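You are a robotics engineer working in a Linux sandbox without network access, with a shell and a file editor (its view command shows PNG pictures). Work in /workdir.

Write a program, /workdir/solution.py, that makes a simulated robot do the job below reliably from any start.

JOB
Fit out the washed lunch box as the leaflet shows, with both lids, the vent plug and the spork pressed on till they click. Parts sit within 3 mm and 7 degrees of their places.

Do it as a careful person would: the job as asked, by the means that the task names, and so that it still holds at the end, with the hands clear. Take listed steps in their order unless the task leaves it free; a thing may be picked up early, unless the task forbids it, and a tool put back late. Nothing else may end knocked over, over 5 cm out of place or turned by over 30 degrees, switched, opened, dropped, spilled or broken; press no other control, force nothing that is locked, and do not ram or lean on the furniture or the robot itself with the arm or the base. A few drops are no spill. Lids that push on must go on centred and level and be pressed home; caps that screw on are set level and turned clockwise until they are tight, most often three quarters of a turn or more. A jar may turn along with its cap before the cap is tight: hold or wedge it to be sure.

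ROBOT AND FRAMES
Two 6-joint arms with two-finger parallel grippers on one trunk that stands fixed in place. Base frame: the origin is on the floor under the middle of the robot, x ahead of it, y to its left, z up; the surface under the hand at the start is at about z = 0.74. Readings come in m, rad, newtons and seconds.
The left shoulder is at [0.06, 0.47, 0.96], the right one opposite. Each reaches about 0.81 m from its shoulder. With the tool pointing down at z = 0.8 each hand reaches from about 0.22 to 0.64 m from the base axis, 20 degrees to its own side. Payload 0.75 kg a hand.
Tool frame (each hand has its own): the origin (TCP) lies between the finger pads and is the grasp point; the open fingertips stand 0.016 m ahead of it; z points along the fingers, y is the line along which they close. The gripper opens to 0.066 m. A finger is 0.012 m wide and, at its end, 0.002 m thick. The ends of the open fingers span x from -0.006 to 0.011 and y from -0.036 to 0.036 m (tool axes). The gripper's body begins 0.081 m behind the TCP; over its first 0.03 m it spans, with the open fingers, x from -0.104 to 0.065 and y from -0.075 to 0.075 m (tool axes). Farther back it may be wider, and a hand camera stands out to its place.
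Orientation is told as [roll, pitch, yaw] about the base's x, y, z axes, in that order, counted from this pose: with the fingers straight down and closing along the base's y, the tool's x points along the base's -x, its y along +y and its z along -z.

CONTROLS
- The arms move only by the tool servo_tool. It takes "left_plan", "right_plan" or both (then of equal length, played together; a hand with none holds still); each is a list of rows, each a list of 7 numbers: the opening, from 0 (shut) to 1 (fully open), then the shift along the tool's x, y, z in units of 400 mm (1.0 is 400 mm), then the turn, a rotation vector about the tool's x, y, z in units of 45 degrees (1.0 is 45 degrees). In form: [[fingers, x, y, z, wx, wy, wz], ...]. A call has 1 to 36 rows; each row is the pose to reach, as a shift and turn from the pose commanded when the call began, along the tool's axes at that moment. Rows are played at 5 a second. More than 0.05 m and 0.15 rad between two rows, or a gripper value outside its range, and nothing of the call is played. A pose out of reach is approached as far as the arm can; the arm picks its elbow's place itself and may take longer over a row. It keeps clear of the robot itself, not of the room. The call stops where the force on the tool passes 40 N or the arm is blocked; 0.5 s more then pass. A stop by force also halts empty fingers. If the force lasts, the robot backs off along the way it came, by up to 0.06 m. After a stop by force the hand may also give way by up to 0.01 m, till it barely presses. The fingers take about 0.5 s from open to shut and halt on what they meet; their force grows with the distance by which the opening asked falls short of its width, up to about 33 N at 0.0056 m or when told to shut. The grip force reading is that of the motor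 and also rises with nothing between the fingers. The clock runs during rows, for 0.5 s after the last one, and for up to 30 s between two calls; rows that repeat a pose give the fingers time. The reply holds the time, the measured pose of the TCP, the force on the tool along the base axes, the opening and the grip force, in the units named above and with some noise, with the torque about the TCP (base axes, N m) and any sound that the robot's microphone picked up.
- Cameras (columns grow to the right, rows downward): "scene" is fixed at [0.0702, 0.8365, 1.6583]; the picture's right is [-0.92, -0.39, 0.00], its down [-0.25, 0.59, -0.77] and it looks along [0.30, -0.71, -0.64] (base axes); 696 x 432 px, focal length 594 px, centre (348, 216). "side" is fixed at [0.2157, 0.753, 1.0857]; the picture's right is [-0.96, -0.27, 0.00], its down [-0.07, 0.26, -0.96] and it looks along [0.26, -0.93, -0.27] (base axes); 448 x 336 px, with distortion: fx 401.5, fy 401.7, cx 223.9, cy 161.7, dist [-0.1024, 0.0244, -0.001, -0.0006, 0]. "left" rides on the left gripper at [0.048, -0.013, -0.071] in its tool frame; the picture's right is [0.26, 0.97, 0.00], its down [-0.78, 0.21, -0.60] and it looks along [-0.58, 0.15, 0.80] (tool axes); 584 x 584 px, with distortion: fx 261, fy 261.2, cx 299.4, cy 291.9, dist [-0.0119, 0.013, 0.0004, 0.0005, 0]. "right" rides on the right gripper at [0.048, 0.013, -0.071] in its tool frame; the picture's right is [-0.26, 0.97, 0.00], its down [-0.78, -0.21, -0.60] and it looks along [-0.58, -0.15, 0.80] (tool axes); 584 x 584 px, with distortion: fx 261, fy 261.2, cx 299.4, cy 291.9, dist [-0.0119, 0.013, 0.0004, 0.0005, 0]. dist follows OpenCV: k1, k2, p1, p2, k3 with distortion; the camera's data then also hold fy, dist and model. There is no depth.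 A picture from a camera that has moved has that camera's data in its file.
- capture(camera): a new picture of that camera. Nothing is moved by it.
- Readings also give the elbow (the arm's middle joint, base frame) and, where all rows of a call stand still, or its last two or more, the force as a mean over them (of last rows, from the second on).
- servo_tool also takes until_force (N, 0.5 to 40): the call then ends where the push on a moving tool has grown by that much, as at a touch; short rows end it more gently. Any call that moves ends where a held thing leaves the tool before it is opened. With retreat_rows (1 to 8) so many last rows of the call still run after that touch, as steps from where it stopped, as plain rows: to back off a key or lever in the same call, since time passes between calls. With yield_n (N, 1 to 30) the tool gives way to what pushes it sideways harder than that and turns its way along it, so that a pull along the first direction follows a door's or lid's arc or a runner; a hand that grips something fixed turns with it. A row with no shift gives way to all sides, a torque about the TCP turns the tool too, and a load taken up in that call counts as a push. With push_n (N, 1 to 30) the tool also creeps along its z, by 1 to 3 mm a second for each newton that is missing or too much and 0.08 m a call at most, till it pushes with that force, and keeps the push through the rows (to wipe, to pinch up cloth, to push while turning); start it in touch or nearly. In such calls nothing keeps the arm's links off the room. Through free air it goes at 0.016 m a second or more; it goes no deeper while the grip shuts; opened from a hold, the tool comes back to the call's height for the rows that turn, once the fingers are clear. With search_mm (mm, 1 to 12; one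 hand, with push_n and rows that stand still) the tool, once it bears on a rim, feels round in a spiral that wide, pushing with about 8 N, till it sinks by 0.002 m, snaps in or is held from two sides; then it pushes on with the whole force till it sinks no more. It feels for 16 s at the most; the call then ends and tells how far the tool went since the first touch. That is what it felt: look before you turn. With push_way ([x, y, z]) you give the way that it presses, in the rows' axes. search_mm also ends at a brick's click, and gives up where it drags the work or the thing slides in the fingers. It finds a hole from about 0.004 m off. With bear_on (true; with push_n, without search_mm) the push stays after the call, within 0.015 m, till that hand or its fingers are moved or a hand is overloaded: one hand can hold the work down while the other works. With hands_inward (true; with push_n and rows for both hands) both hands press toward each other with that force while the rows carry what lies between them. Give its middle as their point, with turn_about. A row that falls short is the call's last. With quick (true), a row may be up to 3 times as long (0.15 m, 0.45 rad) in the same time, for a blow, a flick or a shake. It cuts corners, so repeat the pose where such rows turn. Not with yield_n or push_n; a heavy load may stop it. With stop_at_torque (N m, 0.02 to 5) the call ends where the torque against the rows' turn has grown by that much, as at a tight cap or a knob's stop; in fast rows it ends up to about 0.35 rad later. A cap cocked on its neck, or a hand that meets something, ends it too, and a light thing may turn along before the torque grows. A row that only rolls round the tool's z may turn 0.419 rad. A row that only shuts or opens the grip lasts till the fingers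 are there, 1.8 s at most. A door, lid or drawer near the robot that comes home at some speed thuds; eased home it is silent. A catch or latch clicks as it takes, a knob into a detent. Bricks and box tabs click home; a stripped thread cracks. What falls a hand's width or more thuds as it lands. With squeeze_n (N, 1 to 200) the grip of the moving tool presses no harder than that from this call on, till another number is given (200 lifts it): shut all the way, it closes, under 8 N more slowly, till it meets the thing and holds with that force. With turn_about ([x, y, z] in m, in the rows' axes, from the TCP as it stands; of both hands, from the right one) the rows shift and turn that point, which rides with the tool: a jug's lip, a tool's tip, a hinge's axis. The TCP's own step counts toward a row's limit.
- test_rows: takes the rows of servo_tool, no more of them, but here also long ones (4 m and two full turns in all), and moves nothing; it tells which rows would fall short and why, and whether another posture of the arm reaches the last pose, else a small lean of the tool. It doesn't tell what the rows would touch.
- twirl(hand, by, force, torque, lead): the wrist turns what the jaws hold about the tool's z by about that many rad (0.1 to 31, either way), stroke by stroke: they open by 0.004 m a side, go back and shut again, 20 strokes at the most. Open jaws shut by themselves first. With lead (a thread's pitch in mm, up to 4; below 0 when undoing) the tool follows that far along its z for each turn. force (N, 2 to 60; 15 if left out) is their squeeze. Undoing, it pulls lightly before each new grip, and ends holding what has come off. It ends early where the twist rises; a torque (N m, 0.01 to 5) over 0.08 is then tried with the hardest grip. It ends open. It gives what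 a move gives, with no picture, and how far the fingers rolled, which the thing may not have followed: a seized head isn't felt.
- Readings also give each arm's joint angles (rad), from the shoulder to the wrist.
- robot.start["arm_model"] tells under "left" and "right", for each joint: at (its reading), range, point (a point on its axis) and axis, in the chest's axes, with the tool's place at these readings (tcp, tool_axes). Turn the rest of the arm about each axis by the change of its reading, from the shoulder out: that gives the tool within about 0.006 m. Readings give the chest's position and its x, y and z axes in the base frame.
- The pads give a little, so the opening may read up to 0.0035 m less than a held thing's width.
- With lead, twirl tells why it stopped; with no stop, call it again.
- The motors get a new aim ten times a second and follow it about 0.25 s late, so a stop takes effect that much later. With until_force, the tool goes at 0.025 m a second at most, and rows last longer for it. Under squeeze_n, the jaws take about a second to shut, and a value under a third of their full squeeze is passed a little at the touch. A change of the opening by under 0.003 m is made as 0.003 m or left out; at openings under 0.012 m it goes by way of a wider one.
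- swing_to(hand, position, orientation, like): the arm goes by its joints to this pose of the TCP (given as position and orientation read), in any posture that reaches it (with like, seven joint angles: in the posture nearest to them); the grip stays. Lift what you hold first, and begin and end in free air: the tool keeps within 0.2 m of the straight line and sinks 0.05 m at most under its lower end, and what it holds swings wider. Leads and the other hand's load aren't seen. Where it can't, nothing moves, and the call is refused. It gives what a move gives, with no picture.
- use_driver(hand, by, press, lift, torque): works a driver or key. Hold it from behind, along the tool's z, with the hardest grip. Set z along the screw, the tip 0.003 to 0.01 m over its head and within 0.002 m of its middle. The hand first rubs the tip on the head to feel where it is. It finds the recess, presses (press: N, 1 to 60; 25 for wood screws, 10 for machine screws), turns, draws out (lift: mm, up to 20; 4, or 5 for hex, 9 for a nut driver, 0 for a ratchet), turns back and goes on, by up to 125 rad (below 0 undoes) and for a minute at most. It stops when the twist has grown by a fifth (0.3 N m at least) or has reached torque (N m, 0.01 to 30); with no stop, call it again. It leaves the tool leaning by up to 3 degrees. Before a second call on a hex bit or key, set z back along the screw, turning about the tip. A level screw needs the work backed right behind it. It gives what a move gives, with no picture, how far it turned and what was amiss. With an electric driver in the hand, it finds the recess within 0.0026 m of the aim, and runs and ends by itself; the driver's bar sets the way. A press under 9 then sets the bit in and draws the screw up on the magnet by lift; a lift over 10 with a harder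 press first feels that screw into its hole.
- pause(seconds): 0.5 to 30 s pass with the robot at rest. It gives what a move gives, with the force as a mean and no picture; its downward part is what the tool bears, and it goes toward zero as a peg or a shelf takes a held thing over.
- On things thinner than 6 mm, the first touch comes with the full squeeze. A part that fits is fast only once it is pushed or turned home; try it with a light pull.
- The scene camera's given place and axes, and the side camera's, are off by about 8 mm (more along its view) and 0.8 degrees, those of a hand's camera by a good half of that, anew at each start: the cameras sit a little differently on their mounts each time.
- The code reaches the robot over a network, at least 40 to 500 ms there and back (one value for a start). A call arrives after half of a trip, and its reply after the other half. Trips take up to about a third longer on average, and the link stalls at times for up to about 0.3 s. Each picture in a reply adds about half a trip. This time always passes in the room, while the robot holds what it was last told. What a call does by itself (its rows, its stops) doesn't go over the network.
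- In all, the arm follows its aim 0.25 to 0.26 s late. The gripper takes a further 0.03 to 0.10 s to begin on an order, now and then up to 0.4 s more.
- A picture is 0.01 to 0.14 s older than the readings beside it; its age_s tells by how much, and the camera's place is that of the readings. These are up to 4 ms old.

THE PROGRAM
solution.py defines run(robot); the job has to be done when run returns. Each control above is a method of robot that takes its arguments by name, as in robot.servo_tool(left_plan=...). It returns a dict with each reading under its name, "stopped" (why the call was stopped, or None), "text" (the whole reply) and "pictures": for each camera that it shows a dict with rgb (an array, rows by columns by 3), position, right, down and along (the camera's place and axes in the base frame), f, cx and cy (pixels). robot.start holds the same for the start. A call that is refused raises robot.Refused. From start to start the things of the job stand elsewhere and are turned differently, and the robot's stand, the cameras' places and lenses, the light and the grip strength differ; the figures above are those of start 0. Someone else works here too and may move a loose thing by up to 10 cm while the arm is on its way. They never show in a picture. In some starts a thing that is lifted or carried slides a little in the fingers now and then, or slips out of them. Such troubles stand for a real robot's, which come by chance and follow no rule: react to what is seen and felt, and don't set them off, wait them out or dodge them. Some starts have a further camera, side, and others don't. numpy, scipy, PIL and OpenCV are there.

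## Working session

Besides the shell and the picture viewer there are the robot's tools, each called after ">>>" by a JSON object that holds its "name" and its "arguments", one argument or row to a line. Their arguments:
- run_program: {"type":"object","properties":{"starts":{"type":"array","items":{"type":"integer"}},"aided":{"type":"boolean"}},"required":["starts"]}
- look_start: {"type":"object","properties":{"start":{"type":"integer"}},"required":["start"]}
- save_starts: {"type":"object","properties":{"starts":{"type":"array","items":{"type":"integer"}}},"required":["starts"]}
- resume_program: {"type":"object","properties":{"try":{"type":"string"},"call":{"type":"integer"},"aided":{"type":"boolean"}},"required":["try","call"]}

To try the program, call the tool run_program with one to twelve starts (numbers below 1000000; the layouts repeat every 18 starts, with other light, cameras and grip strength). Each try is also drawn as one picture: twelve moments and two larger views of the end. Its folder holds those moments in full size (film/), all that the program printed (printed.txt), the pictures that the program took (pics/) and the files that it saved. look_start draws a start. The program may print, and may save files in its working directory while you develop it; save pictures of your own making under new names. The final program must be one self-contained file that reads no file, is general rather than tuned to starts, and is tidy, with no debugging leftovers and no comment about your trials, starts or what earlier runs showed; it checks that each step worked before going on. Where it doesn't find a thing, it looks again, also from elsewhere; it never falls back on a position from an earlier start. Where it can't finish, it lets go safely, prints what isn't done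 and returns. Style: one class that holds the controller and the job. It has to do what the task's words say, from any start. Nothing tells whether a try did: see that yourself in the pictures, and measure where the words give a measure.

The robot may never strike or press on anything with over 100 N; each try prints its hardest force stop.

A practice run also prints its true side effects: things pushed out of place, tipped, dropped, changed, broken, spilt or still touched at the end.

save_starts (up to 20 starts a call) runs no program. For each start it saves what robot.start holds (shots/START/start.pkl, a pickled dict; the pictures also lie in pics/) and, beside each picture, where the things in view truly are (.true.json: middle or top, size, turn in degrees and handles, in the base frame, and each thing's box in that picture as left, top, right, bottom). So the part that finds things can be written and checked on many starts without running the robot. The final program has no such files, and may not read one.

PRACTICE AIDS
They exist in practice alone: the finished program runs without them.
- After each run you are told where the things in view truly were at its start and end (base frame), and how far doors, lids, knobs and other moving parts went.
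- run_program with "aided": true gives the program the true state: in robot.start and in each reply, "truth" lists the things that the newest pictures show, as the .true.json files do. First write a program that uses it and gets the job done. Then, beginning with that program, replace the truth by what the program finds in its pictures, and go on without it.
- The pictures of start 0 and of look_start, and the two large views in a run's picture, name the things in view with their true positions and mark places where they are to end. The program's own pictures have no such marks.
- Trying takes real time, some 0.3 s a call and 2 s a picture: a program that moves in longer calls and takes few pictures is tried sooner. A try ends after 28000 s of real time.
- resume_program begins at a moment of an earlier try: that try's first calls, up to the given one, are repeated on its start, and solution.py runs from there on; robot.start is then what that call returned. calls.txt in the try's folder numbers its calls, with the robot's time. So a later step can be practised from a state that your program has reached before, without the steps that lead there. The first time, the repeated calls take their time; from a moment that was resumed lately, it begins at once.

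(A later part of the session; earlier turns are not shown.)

```bash
cd /workdir; cat src/d_survey.py src/e_plan.py
```

```text
    # ------------------------------------------------------------ finding things

    def discover(self, view, name, spread=STANDING):
        """The best fit of a thing anywhere in the picture, or None."""
        model, found = SHAPES[name], []
        mask = np.uint8(self.colour_map(view, model.pieces[0].colour) > 0.5) & (1 - view.fingers)
        _, _, stats, middles = cv2.connectedComponentsWithStats(
            cv2.morphologyEx(mask, cv2.MORPH_CLOSE, np.ones((3, 3), np.uint8)))
        points = model.pieces[0].points
        for foot in (self.fitted[name][2, 3],) if name in self.fitted else FEET.get(name, (0,)):
            spots = self.ground(view, middles, TABLE + foot + points[:, 2].mean())
            scale = view.focal[0] / norm(spots - self.camera(view)[:3, 3], axis=1)
            extent = stats[:, 2:4].max(1) / scale / norm(np.ptp(points, axis=0))
            likely = ((extent > 0.3) & (extent < 1.7) & (stats[:, 4] > 25)
                      & (spots[:, :2] > WORKSPACE[0]).all(1) & (spots[:, :2] < WORKSPACE[1]).all(1))
            for index in sorted(np.flatnonzero(likely[1:]) + 1, key=lambda k: -stats[k, 4])[:6]:
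                for flip in (0, np.pi) if model.symmetry == 360 else (0,):
                    pose = level(*spots[index, :2], TABLE + foot, flip)
                    pose = pose @ frame(position=-points.mean(0) * (1, 1, 0))
                    yaws = np.arange(-90, 90, 10) * DEG if model.symmetry else (0,)
                    fit = self.search(view, name, pose, 0.01 + 0.25 * model.size.max(), yaws, spread)
                    if self.credible(name, fit) and self.stands_free(view, name, fit.pose):
                        fit.upright = flatten(fit.pose, TABLE + foot)
                        found.append(fit)
        return max(found, key=lambda fit: fit.merit, default=None)

    @staticmethod
    def credible(name, fit):
        return fit.support > 0.55 and fit.count >= (40 if SHAPES[name].size.max() > 0.1 else 12)

    def stands_free(self, view, name, pose):
        """Rules out the leaflet's pictures, and the box's ring in place of the pot."""
        if self.leaflet is not None:
            sight = apply(inv(self.leaflet), np.linspace(self.camera(view)[:3, 3], pose[:3, 3], 40))
            if ((sight[:, 0] > LEAFLET_SLOPE * sight[:, 2]) & (abs(sight[:, 1]) < LEAFLET_WIDTH / 2 + 0.015)).any():
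                return False
        return name != "pot" or "box" not in self.where or (
            abs(apply(inv(self.where["box"]), pose[None, :3, 3])[0, :2]) > (0.095, 0.06)).any()

    def find_step(self, views, near, far, length):
        """The middle of a straight line across the table, between near and far, behind which it gets brighter."""
        x, y = np.arange(near, far, 0.002), np.arange(-0.5, 0.45, 0.01)
        points = np.stack(np.broadcast_arrays(x[:, None], y, TABLE), -1)
        shades = []
        for view in views:
            pixels = self.project(view, apply(inv(self.camera(view)), points))
            shade = np.log(self.sample(view.hsv[..., 2].copy(), pixels) + 5)
            unseen = ((pixels < 0) | (pixels > view.image.shape[1::-1])).any(-1) | (self.sample(view.fingers, pixels) > 0)
            shade[unseen] = np.nan
            shades.append(np.clip(shade[4:] - shade[:-4], -0.6, 0.6))
        rise = np.float32(np.nansum(shades, 0) / np.maximum(np.isfinite(shades).sum(0), 1))
        yaws = np.arange(-20, 20.1, 0.5) * DEG
        rows = np.arange(len(rise))[:, None, None] - np.tan(yaws)[:, None] * y / 0.002
        lines = self.sample(rise, np.stack(np.broadcast_arrays(np.arange(len(y)), rows), -1)).reshape(rows.shape)
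        scores = np.maximum(lines - 0.15, 0) @ (abs(y[:, None] - y) < length / 2)
        row, turned, middle = np.unravel_index(scores.argmax(), scores.shape)
        return level(x[row + 2] - np.tan(yaws[turned]) * y[middle], y[middle], TABLE, yaws[turned])

    def viewpoint(self, hand, target, distance, roll=0.0, lean=0.0):
        """A pose from which the camera has the target above the fingers in its picture."""
        toward = np.arctan2(*(target - SHOULDER[hand])[1::-1])
        rolls, leans = np.mgrid[-150:151:15, -10:61:5].reshape(2, -1) * DEG
        poses = (frame(pointing(toward + rolls, leans, toward), target)
                 @ frame(position=(0.14 * distance - 0.048, 0, 0.071 - distance)))
        cost = abs(leans - lean) + 0.4 * abs(rolls - roll) + 30 * np.maximum(0, SAFE_HEIGHT - poses[:, 2, 3])
        cost += 10 * (self.slack(hand, poses) < 0.02) + 10 * (self.gap_to_leaflet(poses) < 0.02)
        return poses[cost.argmin()]

    def gap_to_leaflet(self, poses):
        if self.leaflet is None:
            return np.ones(poses.shape[:-2])
        points = apply(inv(self.leaflet) @ poses, GRIPPER_BODY)
        return np.maximum(LEAFLET_SLOPE * points[..., 2] - points[..., 0],
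                          abs(points[..., 1]) - LEAFLET_WIDTH / 2 - 0.015).min(-1)

    def look_at(self, hand, target, distance, **options):
        self.travel(hand, self.viewpoint(hand, np.asarray(target), distance, **options))
        return self.look(hand)

    def make_way(self, hand):
        """Park the other hand."""
        other = HANDS[hand == "left"]
        if norm(self.arms[other].goal[:3, 3] - PARKED[other][:3, 3]) > 0.02:
            self.transfer(other, PARKED[other])

    def travel(self, hand, goal):
        self.make_way(hand)
        self.transfer(hand, goal)

    def transfer(self, hand, goal):
        """Go to a pose over the top of everything."""
        start = self.arms[hand].goal
        poses = [raised(pose, SAFE_HEIGHT - pose[2, 3]) for pose in (start, goal) if pose[2, 3] < SAFE_HEIGHT - 0.005]
        self.move(hand, *(self.within_reach(hand, pose) for pose in poses + [goal]))

    def within_reach(self, hand, pose):
        """The pose, drawn toward the shoulder or pushed away from it as far as the joints demand."""
        inward = (SHOULDER[hand] - pose[:3, 3]) * (1, 1, 0)
        shares = np.outer(np.linspace(0, 0.25, 51), (1, -1)).ravel()
        poses = frame(position=np.outer(shares, inward)) @ pose
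        return poses[np.argmax(self.slack(hand, poses) > 0)]

    def free_hands(self):
        return [hand for hand in HANDS if not self.arms[hand].held]

    def overview(self, hand, roll=0, lean=15):
        """Pictures of the hand's half of the table."""
        side = np.sign(SHOULDER[hand][1])
        for x, y, own_roll in ((0.35, 0.32, 30), (0.54, 0.3, 15), (0.54, 0.06, 30), (0.35, 0.06, 45)):
            yield self.look_at(hand, (x, side * y, TABLE), 0.36, roll=side * (own_roll + roll) * DEG, lean=lean * DEG)

    def sweep(self, spot=None):
        """Pictures of a spot, and then of the whole table from ever other sides."""
        hands = self.free_hands()
        if spot is not None:
            hands.sort(key=lambda hand: norm(spot - SHOULDER[hand]))
            for roll in (0, 100, -100):
                yield self.look_at(hands[0], spot, 0.3, roll=roll * DEG)
        for roll, lean in ((0, 15), (-120, 0), (100, 30)):
            for hand in hands:
                yield from self.overview(hand, roll, lean)

    def survey(self):
        """Calibrate both arms on the box, and find everything on the table."""
        views = []
        for hand in HANDS:
            self.transfer(hand, PARKED[hand])
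            self.set_opening(hand, FULL_OPENING)
        for hand in HANDS[::-1]:
            views += self.overview(hand)
            self.calibrate_camera(views[-4:])
        for view in views:
            self.sight_box(view)
        if "box" not in self.where and not any(self.sight_box(view) for view in self.sweep()):
            raise RuntimeError("the box is not to be found")
        close = []
        for hand in HANDS:
            for roll, lean, distance in CALIBRATION_VIEWS:
                close.append(self.look_at(hand, self.where["box"][:3, 3] + (0, 0, 0.03), distance,
                                          roll=roll * DEG, lean=lean * DEG))
                self.sight_box(close[-1])
        self.table_edge = self.find_step(views + close, 0.1, 0.34, 0.75)
        self.leaflet = self.find_step(views + close, 0.56, 0.82, LEAFLET_WIDTH)
        for name in (*SEATS, "rack"):
            fits = [fit for fit in (self.discover(view, name) for view in views) if fit]
            if fits:
                self.lay(name, max(fits, key=lambda fit: fit.merit).upright)
        for name in SEATS:
            if name not in self.where:
                self.locate(name)

    def record(self, name, pose):
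        """Note where a thing was found; a fitted one tells where the box is."""
        if name in self.fitted:
            self.where["box"] = pose @ inv(self.fitted[name])
        else:
            self.where[name] = pose

    def lay(self, name, pose):
        """Note where a thing is, and that this is how it rests."""
        self.lying[name] = inv(flatten(pose, TABLE)) @ pose
        self.record(name, pose)

    def at_rest(self, name):
        """A thing's last known place, at the height and with the tilt at which it rests."""
        lying = self.fitted[name] if name in self.fitted else self.lying.get(name, np.eye(4))
        return flatten(self.scene()[name] @ inv(lying), TABLE) @ lying

    def sight_box(self, view):
        fit = self.search(view, "box", self.where["box"], 0.04, spread=LOOSE) if "box" in self.where else None
        if fit:
            flipped = self.fit(view, "box", fit.pose @ frame(about(2, np.pi)), LOOSE, reaches=(3, 2.5))
            fit = flipped if flipped.count > fit.count + 8 else fit
        if not fit or not self.credible("box", fit):
            fit = self.discover(view, "box", LOOSE)
        if fit:
            seen = inv(self.camera(view)) @ fit.pose
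            self.note_box(view, fit)
            self.calibrate()
            self.where["box"] = flatten(self.camera(view) @ seen, TABLE)
        return fit is not None

    def inspect(self, name):
        """Look at a thing from close by, and tell its ends apart."""
        target = self.scene()[name][:3, 3]
        hand = min(self.free_hands(), key=lambda hand: norm(target - SHOULDER[hand]))
        view = self.look_at(hand, target + (0, 0, 0.02), 0.1 + 0.55 * max(SHAPES[name].size.max(), 0.09))
        fit = self.discover(view, name) if len(FEET.get(name, ())) > 1 else None
        if fit:
            self.lay(name, fit.upright)
        if not self.track(view, name, 0.03):
            return False
        if name in SEATS and name not in self.fitted:
            self.turned_round(view, name)
        return True

    def locate(self, name):
        """Make sure where a thing is; search for it if it is not where it was last seen."""
        last = self.scene().get(name)
        if last is not None and self.inspect(name):
            return
        for view in self.sweep(None if last is None else last[:3, 3]):
            fit = self.discover(view, name)
            if fit:
                self.lay(name, fit.upright)
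                if self.inspect(name):
                    return
        raise RuntimeError(f"the {name} is not to be found")

    # ------------------------------------------------------------ planning

    def clearance(self, poses, opening, scene):
        """How far the gripper stays from the things when it comes down to these poses."""
        points, room = gripper(opening)
        least = (apply(poses, points)[..., 2] - room).min(-1) - TABLE + 0.002
        for name, pose in scene.items():
            if norm(poses[..., :2, 3] - pose[:2, 3], axis=-1).min() > 0.28:
                continue
            local = np.float32(apply(inv(pose) @ poses, points))
            for low, high in SHAPES[name].solids:
                radius = 0 if SHAPES[name].symmetry else high[0]
                x, y = (abs(local[..., k] - (low[k] + high[k]) / 2) - (high[k] - low[k]) / 2 + radius for k in (0, 1))
                beside = np.hypot(np.maximum(x, 0), np.maximum(y, 0)) + np.minimum(np.maximum(x, y), 0) - radius
                least = np.minimum(least, (np.maximum(beside, local[..., 2] - high[2]) - room).min(-1))
        return least

    def crowding(self, poses, opening, scene):
        gap = self.clearance(poses, opening, scene)
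        return np.where(gap > 0.5 * MM, 3 * ramp(gap, 6 * MM, 0) ** 2, np.inf)

    def strain(self, hand, poses, lift, grips=np.eye(4)):
        """Cost of tool poses, or of grips on things at these poses, and of lifting from them:
        a stretched arm and a leaning tool are clumsy."""
        wrist = (poses[..., :3, :] @ (grips @ (0, 0, -WRIST_TO_TOOL, 1))[..., None])[..., 0]
        wrist -= SHOULDER[hand] + self.arms[hand].errors[6:9]
        stretch = np.maximum(norm(wrist, axis=-1), norm(wrist + (0, 0, lift), axis=-1))
        cost = (np.maximum(stretch - 0.56, 0) / 0.015) ** 2 + 12 * (1 + (poses[..., 2, :] * grips[..., 2]).sum(-1))
        return np.where(stretch < 0.6, cost, np.inf)

    def access(self, hand, tools, lift, opening, scene):
        """Cost of coming down to these tool poses."""
        cost = self.strain(hand, tools, lift)
        near = np.isfinite(cost)
        if near.any():
            tools = tools[near]
            joints = self.joints_for(hand, np.array([tools, raised(tools, lift)]))
            free = ((joints > JOINT_LOW) & (joints < JOINT_HIGH)).all((0, 2)) & (self.gap_to_leaflet(tools) > 0.012)
            cost[near] += np.where(free, 0.08 * joints[0, :, 5] ** 2 + self.crowding(tools, opening, scene), np.inf)
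        return cost

    def others(self, name):
        return {other: pose for other, pose in self.scene().items() if other != name}

    @staticmethod
    def grips_at(name, pose):
        """Tool poses of each grip on each of a thing's equal turns."""
        return (pose @ SHAPES[name].turns)[:, None] @ HANDLING[name].grips

    def holder(self, name):
        return next((hand for hand in HANDS if self.arms[hand].held == name), None)

    def pick_cost(self, hand, name):
        arm, how, tools = self.arms[hand], HANDLING[name], self.grips_at(name, self.scene()[name])
        if not arm.held and not self.holder(name):
            return self.access(hand, tools, LIFT, how.width + how.gap, self.others(name))
        cost = np.full(tools.shape[:2], np.inf)
        if arm.held == name:
            cost[0, arm.choice] = 0
        return cost

    def put_cost(self, hand, name, target, lift):
        how = HANDLING[name]
        return self.access(hand, self.grips_at(name, target), lift, how.width + how.release, self.others(name))

    def plan(self, name, target, lift, picks):
        """The best way to take a thing to the target with one grip, or None."""
        plans = []
        for hand, pick in picks.items():
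            if np.isfinite(pick).any():
                put = self.put_cost(hand, name, target, lift)
                costs = pick.min(0) + put.min(0)
                best, turns = costs.argmin(), SHAPES[name].turns
                plans.append(SimpleNamespace(
                    hand=hand, cost=costs[best], choice=best, grip=HANDLING[name].grips[best],
                    source=self.scene()[name] @ turns[pick[:, best].argmin()], turn=turns[put[:, best].argmin()]))
        return min((plan for plan in plans if np.isfinite(plan.cost)), key=lambda plan: plan.cost, default=None)

    def plan_fitting(self, name):
        place = SEATS[name]
        return self.plan(name, raised(self.seat_pose(name), place.drop), place.stops[0] - place.drop, self.picks(name))

    def picks(self, name):
        return {hand: self.pick_cost(hand, name) for hand in HANDS}

    def seat_pose(self, name, box=None):
        """Where a part belongs, with the box where it is or at these poses."""
        host = SEATS[name].host
        if host == "box":
            return (self.where["box"] if box is None else box) @ SEATS[name].pose
        return (self.scene()[host] if box is None else self.seat_pose(host, box)) @ SEATS[name].pose

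    @staticmethod
    def apart(name, poses, other, pose):
        """Gap between the footprints of two things, at least."""
        offset = inv(pose) @ poses
        turned, shift = offset[..., :2, :2], offset[..., :2, 3]
        own, theirs = SHAPES[name].size[:2] / 2, SHAPES[other].size[:2] / 2
        along_theirs = abs(shift) - theirs - (abs(turned) @ own if SHAPES[name].symmetry else own)
        along_own = (abs(np.einsum("...ij,...i->...j", turned, shift)) - own
                     - (theirs @ abs(turned) if SHAPES[other].symmetry else theirs))
        return np.maximum(along_theirs, along_own).max(-1)

    def table_spots(self, name, pitch, half_width, yaws):
        """Poses at which a thing stands well on the table and short of the leaflet."""
        x, y, yaw = (values.ravel() for values in np.meshgrid(
            np.arange(0.24, 0.6, pitch), np.arange(-half_width, half_width, pitch), yaws))
        poses = level(x, y, TABLE, yaw)
        corners = grid((-500, 500), (-500, 500), 0) * SHAPES[name].size
        return poses[(apply(inv(self.table_edge) @ poses, corners)[..., 0].min(-1) > 0.012)
                     & (apply(inv(self.leaflet) @ poses, corners)[..., 0].max(-1) < -0.03)]

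    def reach_cost(self, hand, name, poses, lift, crowding=0):
        """Cost of each grip at each of many poses, by the arm's reach alone."""
        grips = SHAPES[name].turns[:, None] @ HANDLING[name].grips
        return np.concatenate([(self.strain(hand, batch[:, None, None], lift, grips) + crowding).min(1)
                               for batch in np.array_split(poses, 1 + len(poses) // 200)])

    def fitting_cost(self, name, boxes):
        """Cost of fitting a part with the box at each of these poses; a small part may be put down on the way."""
        order = list(SEATS)
        home = level(0, 0)
        scene = {"box": home, **{part: self.seat_pose(part, home) for part in order[:order.index(name)]}}
        tools = self.grips_at(name, raised(self.seat_pose(name, home), SEATS[name].drop))
        crowding = self.crowding(tools, HANDLING[name].width + HANDLING[name].release, scene)
        picks = np.array([pick.min(0) for pick in self.picks(name).values()])[:, None]
        puts = np.array([self.reach_cost(hand, name, self.seat_pose(name, boxes), SEATS[name].stops[0], crowding)
                         for hand in HANDS])
        detour = 4 + min(picks.min(), 10) if name in SMALL_PARTS else 30
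        return np.minimum((picks + puts).min((0, 2)), np.minimum(detour + puts.min((0, 2)), 60))

    def rehearse(self, box, in_the_way):
        """Cost of the rest of the job with the box at this pose, with all obstacles and joint limits."""
        future, cost = copy(self), 0
        future.where = {name: pose for name, pose in {**self.where, "box": box}.items() if name not in in_the_way}
        future.fitted = dict(self.fitted)
        for name in (name for name in SEATS if name not in self.fitted):
            place, seat = SEATS[name], future.seat_pose(name)
            puts = np.array([future.put_cost(hand, name, raised(seat, place.drop), place.stops[0] - place.drop).min(0)
                             for hand in HANDS])
            picks = np.zeros_like(puts) if name in in_the_way else np.array([pick.min(0) for pick in future.picks(name).values()])
            detour = 4 + picks.min() + puts.min() if name in SMALL_PARTS else np.inf
            cost += min((picks + puts).min(), detour, 60)
            future.fitted[name] = inv(box) @ seat
            future.where.pop(name, None)
        return cost

    def work_place(self):
        """Where the box should stand for the arms to reach what is left to do, and the parts in the way."""
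        boxes = self.table_spots("box", 0.012, 0.13, np.arange(0, 360, 15) * DEG)
        boxes = np.concatenate([[self.where["box"]], boxes[boxes[:, 0, 3] < 0.5]])
        blocks = {name: self.apart("box", boxes, name, pose) < ROOM.get(name, 0.025)
                  for name, pose in self.where.items() if name != "box"}
        picks = self.picks("box")
        moving = 3 + sum(np.where(block, 4 if name in SMALL_PARTS else np.inf, 0) for name, block in blocks.items())
        moving[0] = 0
        free = np.flatnonzero(np.isfinite(moving))
        cost = moving[free] + sum(self.fitting_cost(name, boxes[free]) for name in SEATS if name not in self.fitted)
        cost[1:] += np.min([(pick.min(0) + self.reach_cost(hand, "box", boxes[free[1:]], LIFT)).min(1)
                            for hand, pick in picks.items()], 0) / 2
        rehearsed = {}
        while len(rehearsed) < 30 and free[cost.argmin()] not in rehearsed:
            index = free[cost.argmin()]
            in_the_way = [name for name, block in blocks.items() if index and block[index]]
            plan = self.plan("box", boxes[index], LIFT, picks) if index else SimpleNamespace(cost=0)
            exact = moving[index] + plan.cost / 2 + self.rehearse(boxes[index], in_the_way) if plan else 500
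            offsets = inv(boxes[index]) @ boxes[free]
            alike = (norm(offsets[:, :2, 3], axis=1) < 0.03) & (abs(yaw_of(offsets)) < 5 * DEG)
            cost[alike] = np.maximum(cost[alike], exact + 0.01 * (free[alike] != index))
            rehearsed[index] = exact, boxes[index] if index else None, in_the_way
        return min(rehearsed.values(), key=lambda entry: entry[0])[1:]

    def resting_place(self, name, box):
        """A free spot to which a small part can be taken, and from which it can be fitted."""
        yaws = np.arange(0, 180, 30) * DEG if SHAPES[name].symmetry else (0,)
        spots = self.table_spots(name, 0.02, 0.34, yaws)
        scene = list(self.others(name).items()) + [("box", box)]
        gap = np.min([self.apart(name, spots, other, pose) for other, pose in scene], 0)
        spots, cost = spots[gap > 0.028], 3 * ramp(gap[gap > 0.028], 0.06, 0.028)
        picks, seat = self.picks(name), self.seat_pose(name, box)[None]
        rests = {hand: self.reach_cost(hand, name, spots, LIFT) for hand in HANDS}
        cost += np.min([(picks[hand].min(0) + rests[hand]).min(1) for hand in HANDS], 0)
        tidy = 10 * ramp(-HANDLING[name].grips[:, 2, 2], np.cos(15 * DEG), np.cos(40 * DEG))
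        onward = [(rests[hand] + tidy + self.reach_cost(hand, name, seat, SEATS[name].stops[0])).min(1) for hand in HANDS]
        cost += np.minimum(np.min(onward, 0), 20) + 3 * norm(spots[:, :2, 3] - self.scene()[name][:2, 3], axis=1)
        for spot in spots[np.argsort(cost)[:20]]:
            plan = self.plan(name, spot, LIFT, picks)
            if plan:
                return spot, plan
        return None, None

    def rack_cost(self, shift):
        """Cost of taking the dividers out of the rack if it were shifted so."""
        racked = {name: shift @ self.where[name] for name in DIVIDERS if name in self.where}
        scene, cost = {**self.scene(), **racked, "rack": shift @ self.where["rack"]}, 0
        for name, pose in racked.items():
            how, others = HANDLING[name], {other: scene[other] for other in scene if other != name}
            cost += min(40, *(self.access(hand, self.grips_at(name, pose), LIFT, how.width + how.gap, others).min()
                              for hand in HANDS))
        return cost

    def plan_towing(self):
        """How to draw the rack a little nearer by one of its dividers, or None if that gains nothing."""
        plans, still = [], self.rack_cost(np.eye(4))
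        around = {name: pose for name, pose in self.where.items() if name not in (*DIVIDERS, "rack")}
        name = min((name for name in DIVIDERS if name in self.where), key=lambda name: self.where[name][0, 3])
        pose, how = self.where[name], HANDLING[name]
        tilts = np.arange(-8, 9, 2) * DEG
        tools = (self.grips_at(name, pose).reshape(-1, 1, 4, 4) @ frame(position=PAD) @ frame(about(0, tilts))
                 @ frame(position=-PAD))
        picks = {hand: (self.access(hand, tools, LIFT, how.width + how.gap, self.others(name)) + 400 * tilts ** 2).ravel()
                 for hand in self.free_hands()}
        tools = tools.reshape(-1, 4, 4)
        for way, yaw in np.mgrid[-40:41:10, -21:22:7].reshape(2, -1).T * (MM, DEG):
            shift = pose @ level(0, way, 0, yaw) @ inv(pose)
            rack = shift @ self.where["rack"]
            offset = inv(self.rack_home) @ rack
            if (norm(offset[:2, 3]) > 0.042 or abs(yaw_of(offset)) > 22 * DEG or rack[0, 3] > self.where["rack"][0, 3]
                    or any(self.apart("rack", rack, other, place) < 0.008 for other, place in around.items())):
                continue
            gain = still - self.rack_cost(shift) - 20 * abs(way) - 2 * abs(yaw)
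            for hand, pick in picks.items() if gain > 3 else ():
                costs = pick + self.access(hand, shift @ tools, LIFT, how.width + how.gap, around)
                plans.append(SimpleNamespace(hand=hand, name=name, grip=inv(pose) @ tools[costs.argmin()],
                                             way=way, yaw=yaw, cost=0.2 * costs.min() - gain))
        return min((plan for plan in plans if plan.cost < 0), key=lambda plan: plan.cost, default=None)
```

```bash
cd /workdir; cat src/f_hand.py
```

```text
    # ------------------------------------------------------------ handling

    def track(self, view, name, radius=0.012):
        """Update a thing's pose from a picture, searching within the radius; tells whether it is there."""
        pose = self.at_rest(name)
        fit = unmoved = self.fit(view, name, pose, UNMOVED)
        if radius and (fit.support < 0.9 or fit.count < 80):
            fits = [self.search(view, name, pose, radius)]
            if max(fit.support, fits[0].support) < 0.8:
                fits += [self.fit(view, name, level(x * MM, y * MM, 0) @ pose) for x in (-5, 5) for y in (-5, 5)]
            fit = max([unmoved] + fits, key=lambda fit: fit.merit + 4 * (fit is unmoved))
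        self.note("track", name, fit.count, fit.support, step_of(inv(self.scene()[name]) @ fit.pose), fit.doubt, fit.bleed, "" if fit is unmoved else "wide")  #dev
        if not self.credible(name, fit):
            return False
        self.record(name, fit.pose)
        return True

    def turned_round(self, view, name):
        """Tell the ends of a part apart by where its colour shows; true if they had been mistaken."""
        if SHAPES[name].symmetry != 360 or name == "box":
            return False
        pieces, pose = SHAPES[name].pieces, self.scene()[name]
        flipped = self.fit(view, name, pose @ frame(about(2, np.pi))).pose
        evidence = (2 * ramp(self.colour_map(view, pieces[0].colour, True), 0.1, 0.6) - 1) * (1 - view.fingers)
        scores = [np.sum(evidence * self.paint(view, [apply(inv(self.camera(view)) @ each, piece.points)
                                                      for piece in pieces if piece.colour == pieces[0].colour]))
                  for each in (pose, flipped)]
        self.note("flip", float(scores[0] - scores[1]))  #dev
        if scores[1] < scores[0] + 10:
            return False
        self.record(name, flipped)
        return True

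    def check_grip(self, view, jostled=False):
        """Measure how the held thing lies in the fingers; tells whether it has slid or tilted there."""
        arm, tool = self.arms[view.hand], self.true_pose(view.hand, view.joints)
        pads, believed, fresh = tool @ frame(position=PAD - (0, 0, 0.003)), tool @ inv(arm.grip), not arm.in_view
        if not self.holds(view.hand):
            raise RuntimeError(f"the {arm.held} has slipped out of the fingers")

        def refit(drop, tilt, spread, reaches):
            start = raised(pads, -drop * MM) @ frame(about(1, tilt * DEG))
            fit = self.fit(view, arm.held, start @ inv(pads) @ believed, spread, pivot=start, reaches=reaches)
            fit.merit = fit.count * fit.support * (1 - 0.003 * abs(drop) - 0.005 * abs(tilt) - 0.05 * (drop * tilt != 0))
            return fit

        fit = steady = refit(0, 0, PICKED, (7, 4, 2.5)) if fresh else refit(0, 0, IN_HAND, (3, 2.5))
        if steady.support < 0.8:
            tilts = (0, -4, 4, -8, 8, -14, 14, -22, 22) if jostled or steady.support < 0.4 else (0,)
            best = max((refit(drop, tilt, PICKED if fresh else SLIPPED, (4, 2.5))
                        for drop in (0, 3, 6, 9, 12, -3, -6) for tilt in tilts), key=lambda fit: fit.merit)
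            slip = step_of(inv(pads) @ best.pose @ inv(believed) @ pads)
            self.note("  other", best.count, best.support, slip)  #dev
            if (best.support > max(0.7, steady.support + 0.1) and best.count > max(0.75 * arm.in_view, steady.count)
                    and (fresh or norm(slip[:3]) > 2.5 * MM or abs(slip[4]) > 3 * DEG)):
                fit = best
        self.note("grip", arm.held, steady.count, steady.support, steady.step, steady.bleed, "" if fit is steady else "SLID")  #dev
        if fit.support < 0.25:
            raise RuntimeError(f"the {arm.held} lies askew in the fingers")
        if fit.support > 0.7 and (fresh or fit is not steady):
            spin = 0 if SHAPES[arm.held].symmetry else yaw_of(inv(believed) @ fit.pose)
            arm.grip, arm.in_view = frame(about(2, spin)) @ inv(fit.pose) @ tool, fit.count
        return fit is not steady

    def holds(self, hand):
        return self.reading[hand + "_width"] > 0.8 * MM

    def straddle(self, hand, name, grip, opening):
        """Bring the open fingers down on both sides of a thing; returns the tool's goal."""
        goal = self.where[name] @ grip
        self.travel(hand, raised(goal, SAFE_HEIGHT - goal[2, 3]))
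        self.set_opening(hand, opening)
        self.move(hand, raised(goal, LIFT))
        view = self.look(hand)
        if not self.track(view, name) or self.turned_round(view, name):
            raise RuntimeError(f"the {name} does not lie as expected")
        goal = self.where[name] @ grip
        self.approach(hand, raised(goal, LIFT - 0.012), 2 * MM)
        if not self.lower(hand, goal, 1 * MM) and self.miss(hand)[2] < -0.0035:
            raise RuntimeError(f"the fingers do not get down beside the {name}")
        self.relax(hand)
        return goal

    def pick(self, name, plan):
        hand, arm, how = plan.hand, self.arms[plan.hand], HANDLING[name]
        self.lying[name] = self.lying.get(name, np.eye(4)) @ inv(self.where[name]) @ plan.source
        self.where[name] = plan.source
        goal = self.straddle(hand, name, plan.grip, how.width + how.gap)
        along = (inv(goal) @ self.tool(hand))[:3, 3] * (1, 0, 1)
        width = self.set_opening(hand, 0)
        tilt = turn_of((inv(goal) @ self.tool(hand))[:3, :3])[1]
        self.note("closed", width / MM, np.r_[along], tilt / DEG, self.reading[hand + "_gripper_force"])  #dev
        if abs(width - how.width + MM) > 2 * MM:
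            raise RuntimeError(f"the fingers did not close on the {name}")
        arm.held, arm.choice, arm.grip = name, plan.choice, plan.grip @ frame(about(1, tilt), along)
        arm.in_view = 0
        del self.where[name]
        self.rise(hand, LIFT)
        arm.goal = raised(goal, LIFT)
        self.check_grip(self.look(hand))

    def carry(self, hand, target):
        """Take the held thing, level and over the top of everything, to above the target."""
        arm, shoulder = self.arms[hand], SHOULDER[hand]
        start, goal = arm.goal, target @ arm.grip
        height = max(SAFE_HEIGHT - 0.02, goal[2, 3] + 0.012)
        first, last = (self.joints_for(hand, pose) for pose in (start, goal))
        swing = yaw_of(target @ inv(start @ inv(arm.grip)))
        rough = (last - first)[0] - (last - first)[5]
        swing = rough + wrap(swing - rough)
        share = np.linspace(0, 1, 4 + int(abs(swing) / 0.2))
        ends = [complex(*(pose[:2, 3] - shoulder[:2])) for pose in (start, goal)]
        spots = ends[0] * (ends[1] / ends[0]) ** share
        poses = frame(about(2, swing * (share - 1)) @ goal[:3, :3],
                      np.c_[spots.real + shoulder[0], spots.imag + shoulder[1], np.full(len(share), height)])
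        self.make_way(hand)
        self.move(hand, *(self.within_reach(hand, pose) for pose in poses))

    def track_veiled_box(self, view, afresh):
        """Update the box's pose from its outline, which shows faintly through the held lid."""
        seen_from, box = inv(self.camera(view)) @ self.scene()["lid"], flatten(self.where["box"], TABLE)
        opaque = self.paint(view, [apply(seen_from, piece.points) for piece in SHAPES["lid"].pieces])
        view.fingers = view.fingers | cv2.dilate(opaque, np.ones((21, 21), np.uint8))
        shifts = (0, -5 * MM, 5 * MM) if afresh else (0,)
        fit = max((self.fit_pieces(view, VEILED_BOX, box @ level(x, y, 0), STANDING if afresh else UNMOVED,
                                   self.others("box"), reaches=(8 if afresh else 4, 4, 2.5))
                   for x in shifts for y in shifts), key=lambda fit: fit.merit)
        self.note("veiled", fit.count, fit.support, step_of(inv(self.where["box"]) @ fit.pose), fit.doubt, fit.bleed)  #dev
        if not self.credible("box", fit) or fit.doubt[:2].max() > 0.6 * MM:
            return False
        self.where["box"] = fit.pose
        return True

    def beacon(self):
        """The thing by which the box is located."""
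        return "lid" if "lid" in self.fitted else "box"

    def sight(self, hand, afresh=False, jostled=False):
        """Look at the held part and its host; tells whether the part has slid in the fingers.
        Close to its place the part may hide the host."""
        view, name = self.look(hand), self.arms[hand].held
        slid, host = self.check_grip(view, jostled), self.beacon()
        close = (self.scene()[name] - self.seat_pose(name))[2, 3] < SEATS[name].stops[0] - 0.008
        if name == "lid":
            seen = close or self.track_veiled_box(view, afresh) or not afresh
        else:
            seen = self.track(view, host, 0 if close else 0.03 if afresh else 0.012) or close
        if not seen:
            raise RuntimeError(f"the {host} is not where it was")
        return slid

    def line_up(self, hand, offset, height, tolerance, jostled=False):
        """Hold the part at this height over its place, as the camera sees the two."""
        arm = self.arms[hand]
        for _ in range(4):
            self.approach(hand, raised(self.seat_pose(arm.held) @ offset, height) @ arm.grip, tolerance)
            self.sight(hand, jostled=jostled)
            arm.goal = raised(self.seat_pose(arm.held) @ offset, height) @ arm.grip
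            miss = self.miss(hand)
            self.note("line up", height / MM, miss)  #dev
            if norm(miss[:2]) < 2.5 * tolerance and norm(miss[3:]) < 3 * DEG:
                self.lower(hand, arm.goal, tolerance)
                return
        raise RuntimeError(f"the {arm.held} does not line up with its place")

    def height_over_seat(self, hand):
        """How far the held part's underside is above its place; a tilt counts for a little,
        as the part may give in the fingers."""
        name = self.arms[hand].held
        corners = grid((-500, 500), (-500, 500), 0) * SHAPES[name].size
        heights = apply(inv(self.seat_pose(name)) @ self.scene()[name], corners)[:, 2]
        return min(heights.max(), heights.mean() + 0.0012 + 0.1 * (name in DIVIDERS))

    def slide_in(self, hand, offset, jostled):
        """Bring the part down to its place, looking on the way; tells whether it got there."""
        arm, place = self.arms[hand], SEATS[self.arms[hand].held]

        def goal(height, skew=0.0):
            return raised(self.seat_pose(arm.held) @ offset @ frame(about(2, skew)), height) @ arm.grip

        if place.skew:
            skew = max((-place.skew, place.skew), key=lambda skew: self.slack(hand, goal(place.stops[0], skew)))
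            self.line_up(hand, offset @ frame(about(2, skew)), place.stops[0], 1 * MM, jostled)
            if not self.lower(hand, goal(place.stops[1], skew), 1 * MM, 0.005) or self.sight(hand):
                return False
            self.move(hand, goal(place.stops[1]))
            if self.sight(hand):
                return False
            self.lower(hand, goal(place.stops[1]), 0.6 * MM, 0.003)
            if self.lower(hand, goal(0.03), 1.5 * MM, 0.003):
                self.lower(hand, goal(place.drop or -0.008), 3 * MM, 0.005)
        else:
            self.line_up(hand, offset, place.stops[0], 1.5 * MM, jostled)
            self.line_up(hand, offset, place.stops[1], 0.7 * MM)
            self.lower(hand, goal(-0.008), 3 * MM, 0.003)
            self.check_grip(self.look(hand), jostled=True)
        self.note("sunk", self.height_over_seat(hand) / MM, step_of(inv(self.seat_pose(arm.held) @ offset) @ self.scene()[arm.held]))  #dev
        return self.height_over_seat(hand) < place.within

    def press(self, hand, most, travel):
        """Push straight down, harder and harder, till it clicks or the tool has sunk too far."""
        arm, snaps, start = self.arms[hand], self.snaps, self.tool(hand)[2, 3]
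        give = -jacobian(hand, self.joints(hand), self.working_point(hand))[2] / STIFFNESS
        for _ in range(16):
            wanted = most - self.reading[hand + "_wrist_force"][2]
            if self.snaps > snaps or wanted < 1 or self.tool(hand)[2, 3] < start - travel:
                break
            if not self.follow(hand, [arm.aim + min(wanted, 5 if wanted > 12 else 3) * give]):
                break
            self.note("  press", self.miss(hand), self.reading[hand + "_wrist_force"])  #dev
        self.relax(hand)

    def release(self, hand):
        """Let go and draw the hand up; returns where the thing was left."""
        arm, how = self.arms[hand], HANDLING[self.arms[hand].held]
        self.relax(hand)
        pose = arm.goal @ inv(arm.grip)
        arm.held = arm.grip = None
        self.set_opening(hand, how.width + how.release)
        self.rise(hand, 0.045)
        arm.goal = raised(arm.goal, 0.045)
        return pose

    def push_home(self, name):
        """Press with the shut fingertips on the top of a part that has entered its place."""
        tools = self.scene()[name] @ PRESSING[name]
        costs = {hand: self.access(hand, tools, LIFT, 0, self.others(name)) + 8 * ramp(-tools[:, 2, 2], 1, 0.7)
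                 + 0.2 * norm(tools - self.arms[hand].goal, axis=(1, 2)) for hand in self.free_hands()}
        hand = min(costs, key=lambda hand: costs[hand].min())
        if np.isinf(costs[hand].min()):
            raise RuntimeError(f"the {name} cannot be pressed")
        arm, spot, snaps = self.arms[hand], PRESSING[name][costs[hand].argmin()], self.snaps
        self.set_opening(hand, 0)
        self.travel(hand, raised(self.scene()[name] @ spot, LIFT))
        if not self.track(self.look(hand), self.beacon()):
            raise RuntimeError(f"the {self.beacon()} is not where it was")
        goal = self.scene()[name] @ spot
        self.approach(hand, raised(goal, 0.009), 1 * MM)
        self.lower(hand, raised(goal, -0.008 - SEATS[name].drop), 3 * MM, 0.003)
        if self.miss(hand)[2] < -0.012 - SEATS[name].drop - SEATS[name].within:
            raise RuntimeError(f"something is in the way over the {name}")
        self.press(hand, 38 if SEATS[name].clicks else 10, 0.006)
        self.rise(hand, LIFT)
        arm.goal = raised(goal, LIFT)
        if self.snaps > snaps:
            self.clicked.add(name)

    def click_in(self, hand):
        """Press the held part on; tells whether it has clicked, or is deep enough to stay by itself."""
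        snaps = self.snaps
        self.press(hand, 34, self.height_over_seat(hand) + 0.003)
        if self.snaps == snaps:
            self.check_grip(self.look(hand), jostled=True)
        return self.snaps > snaps or self.height_over_seat(hand) < 0.0045

    def insert(self, hand, name, turned):
        place, snaps = SEATS[name], self.snaps
        for attempt, (x, y) in enumerate(((0, 0), (0, 0), (0, 1.5), (0, -1.5), (1.5, 0), (-1.5, 0))):
            if not attempt or name == "lid":
                hover = raised(self.seat_pose(name) @ turned, place.stops[0])
                aside = 0.04 * (hover @ self.arms[hand].grip)[:3, 0] * (1, 1, 0) * (name == "lid")
                self.carry(hand, frame(position=aside) @ hover)
                self.sight(hand, afresh=True, jostled=attempt > 0)
            entered = self.slide_in(hand, level(x * MM, y * MM, 0) @ turned, attempt > 0)
            if self.snaps > snaps or (entered and (not place.clicks or self.click_in(hand))):
                break
            self.note("BLOCKED")  #dev
            self.rise(hand, place.stops[0] + 0.008 - (self.scene()[name] - self.seat_pose(name))[2, 3])
        else:
            raise RuntimeError(f"the {name} does not go into its place")
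        self.release(hand)
        self.fitted[name] = inv(self.where["box"]) @ self.seat_pose(name)
        if self.snaps > snaps:
            self.clicked.add(name)
        self.note("snaps", self.snaps - snaps)  #dev

    def measure(self, name, roll=0.0):
        """Look how a part lies in its place; tells whether it is there. A divider, which may have
        jammed in its guides, is looked at from the side."""
        seat, jams = self.seat_pose(name), [(0, 0)]
        target = seat[:3, 3] + (0, 0, 0.03)
        hand = min(self.free_hands(), key=lambda hand: norm(target - self.arms[hand].goal[:3, 3]))
        if name in DIVIDERS:
            outward = target - SHOULDER[hand]
            target = target - 0.08 * np.sign(outward @ seat[:3, 1]) * np.cos(roll) * seat[:3, 1]
            roll = wrap(2 * (yaw_of(seat) - np.arctan2(outward[1], outward[0]))) / 2
            jams += [(height, tilt) for height in (3, 6, 9, 12, 16) for tilt in (0, -5, 5)]
        view = self.look_at(hand, target, 0.17, roll=roll)
        if not self.track(view, self.beacon(), 0.03):
            raise RuntimeError(f"the {self.beacon()} is not where it was")
        seat = self.seat_pose(name)
        fits = [self.fit(view, name, raised(seat, height * MM) @ frame(about(1, tilt * DEG)),
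                         GUIDED if name in DIVIDERS else SEATED, reaches=(4, 3, 2.5)) for height, tilt in jams]
        if name not in DIVIDERS:
            fits.append(self.search(view, name, seat, 0.015, spread=SEATED * (4, 4, 1, 1, 1, 3)))
        fit = max(fits, key=lambda fit: fit.merit * (1.15 if fit is fits[0] else 1))
        self.note("measure", name, fits[0].count, fits[0].support, fit.count, fit.support, step_of(inv(seat) @ fit.pose), fit.doubt)  #dev
        if fit.support < 0.4 or fit.count < 12:
            return False
        if name not in self.clicked:
            self.fitted[name] = inv(self.where["box"]) @ fit.pose
        return True

    def is_near_seat(self, name, shift, height, angle):
        """Whether a part is within this shift, height and angle of its place."""
        offsets = inv(self.seat_pose(name) @ SHAPES[name].turns) @ self.scene()[name]
        twist = abs(yaw_of(offsets)).min() if SHAPES[name].symmetry else 0
        return (norm(offsets[0, :2, 3]) < shift and abs(offsets[0, 2, 3]) < height
                and np.hypot(twist, lean_of(offsets[0])) < angle)

    def shift(self, name, target, plan):
        """Take a thing to another place on the table."""
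        hand, arm = plan.hand, self.arms[plan.hand]
        self.pick(name, plan)
        self.carry(hand, target @ plan.turn)
        self.check_grip(self.look(hand))
        goal = target @ plan.turn @ arm.grip
        self.approach(hand, raised(goal, 0.008), 2 * MM)
        self.lower(hand, raised(goal, -0.008), 4 * MM, 0.003)
        self.lay(name, flatten(self.release(hand), TABLE))
        return self.track(self.look(hand), name)

    def tow(self, plan):
        """Draw the rack along by a divider that stands between its pegs."""
        hand, arm, how = plan.hand, self.arms[plan.hand], HANDLING[plan.name]
        self.straddle(hand, plan.name, plan.grip, how.width + how.gap)
        start = self.where[plan.name]
        width = self.set_opening(hand, 0)
        self.note("tow", width / MM, plan.way / MM, plan.yaw / DEG)  #dev
        if self.holds(hand):
            self.rise(hand, 0.004)
            for share in (0.25, 0.5, 0.75, 1):
                self.move(hand, start @ level(0, share * plan.way, 0.004, share * plan.yaw) @ plan.grip)
                self.note("  towed", self.miss(hand), self.reading[hand + "_wrist_force"])  #dev
            self.lower(hand, raised(arm.goal, -0.004), 4 * MM, 0.003)
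            shift = flatten(self.tool(hand) @ inv(plan.grip), start[2, 3]) @ inv(start)
            self.where.update({name: shift @ self.where[name] for name in (*DIVIDERS, "rack") if name in self.where})
        self.relax(hand)
        self.set_opening(hand, how.width + how.gap)
        self.rise(hand, LIFT)
        arm.goal = raised(arm.goal, LIFT)
```

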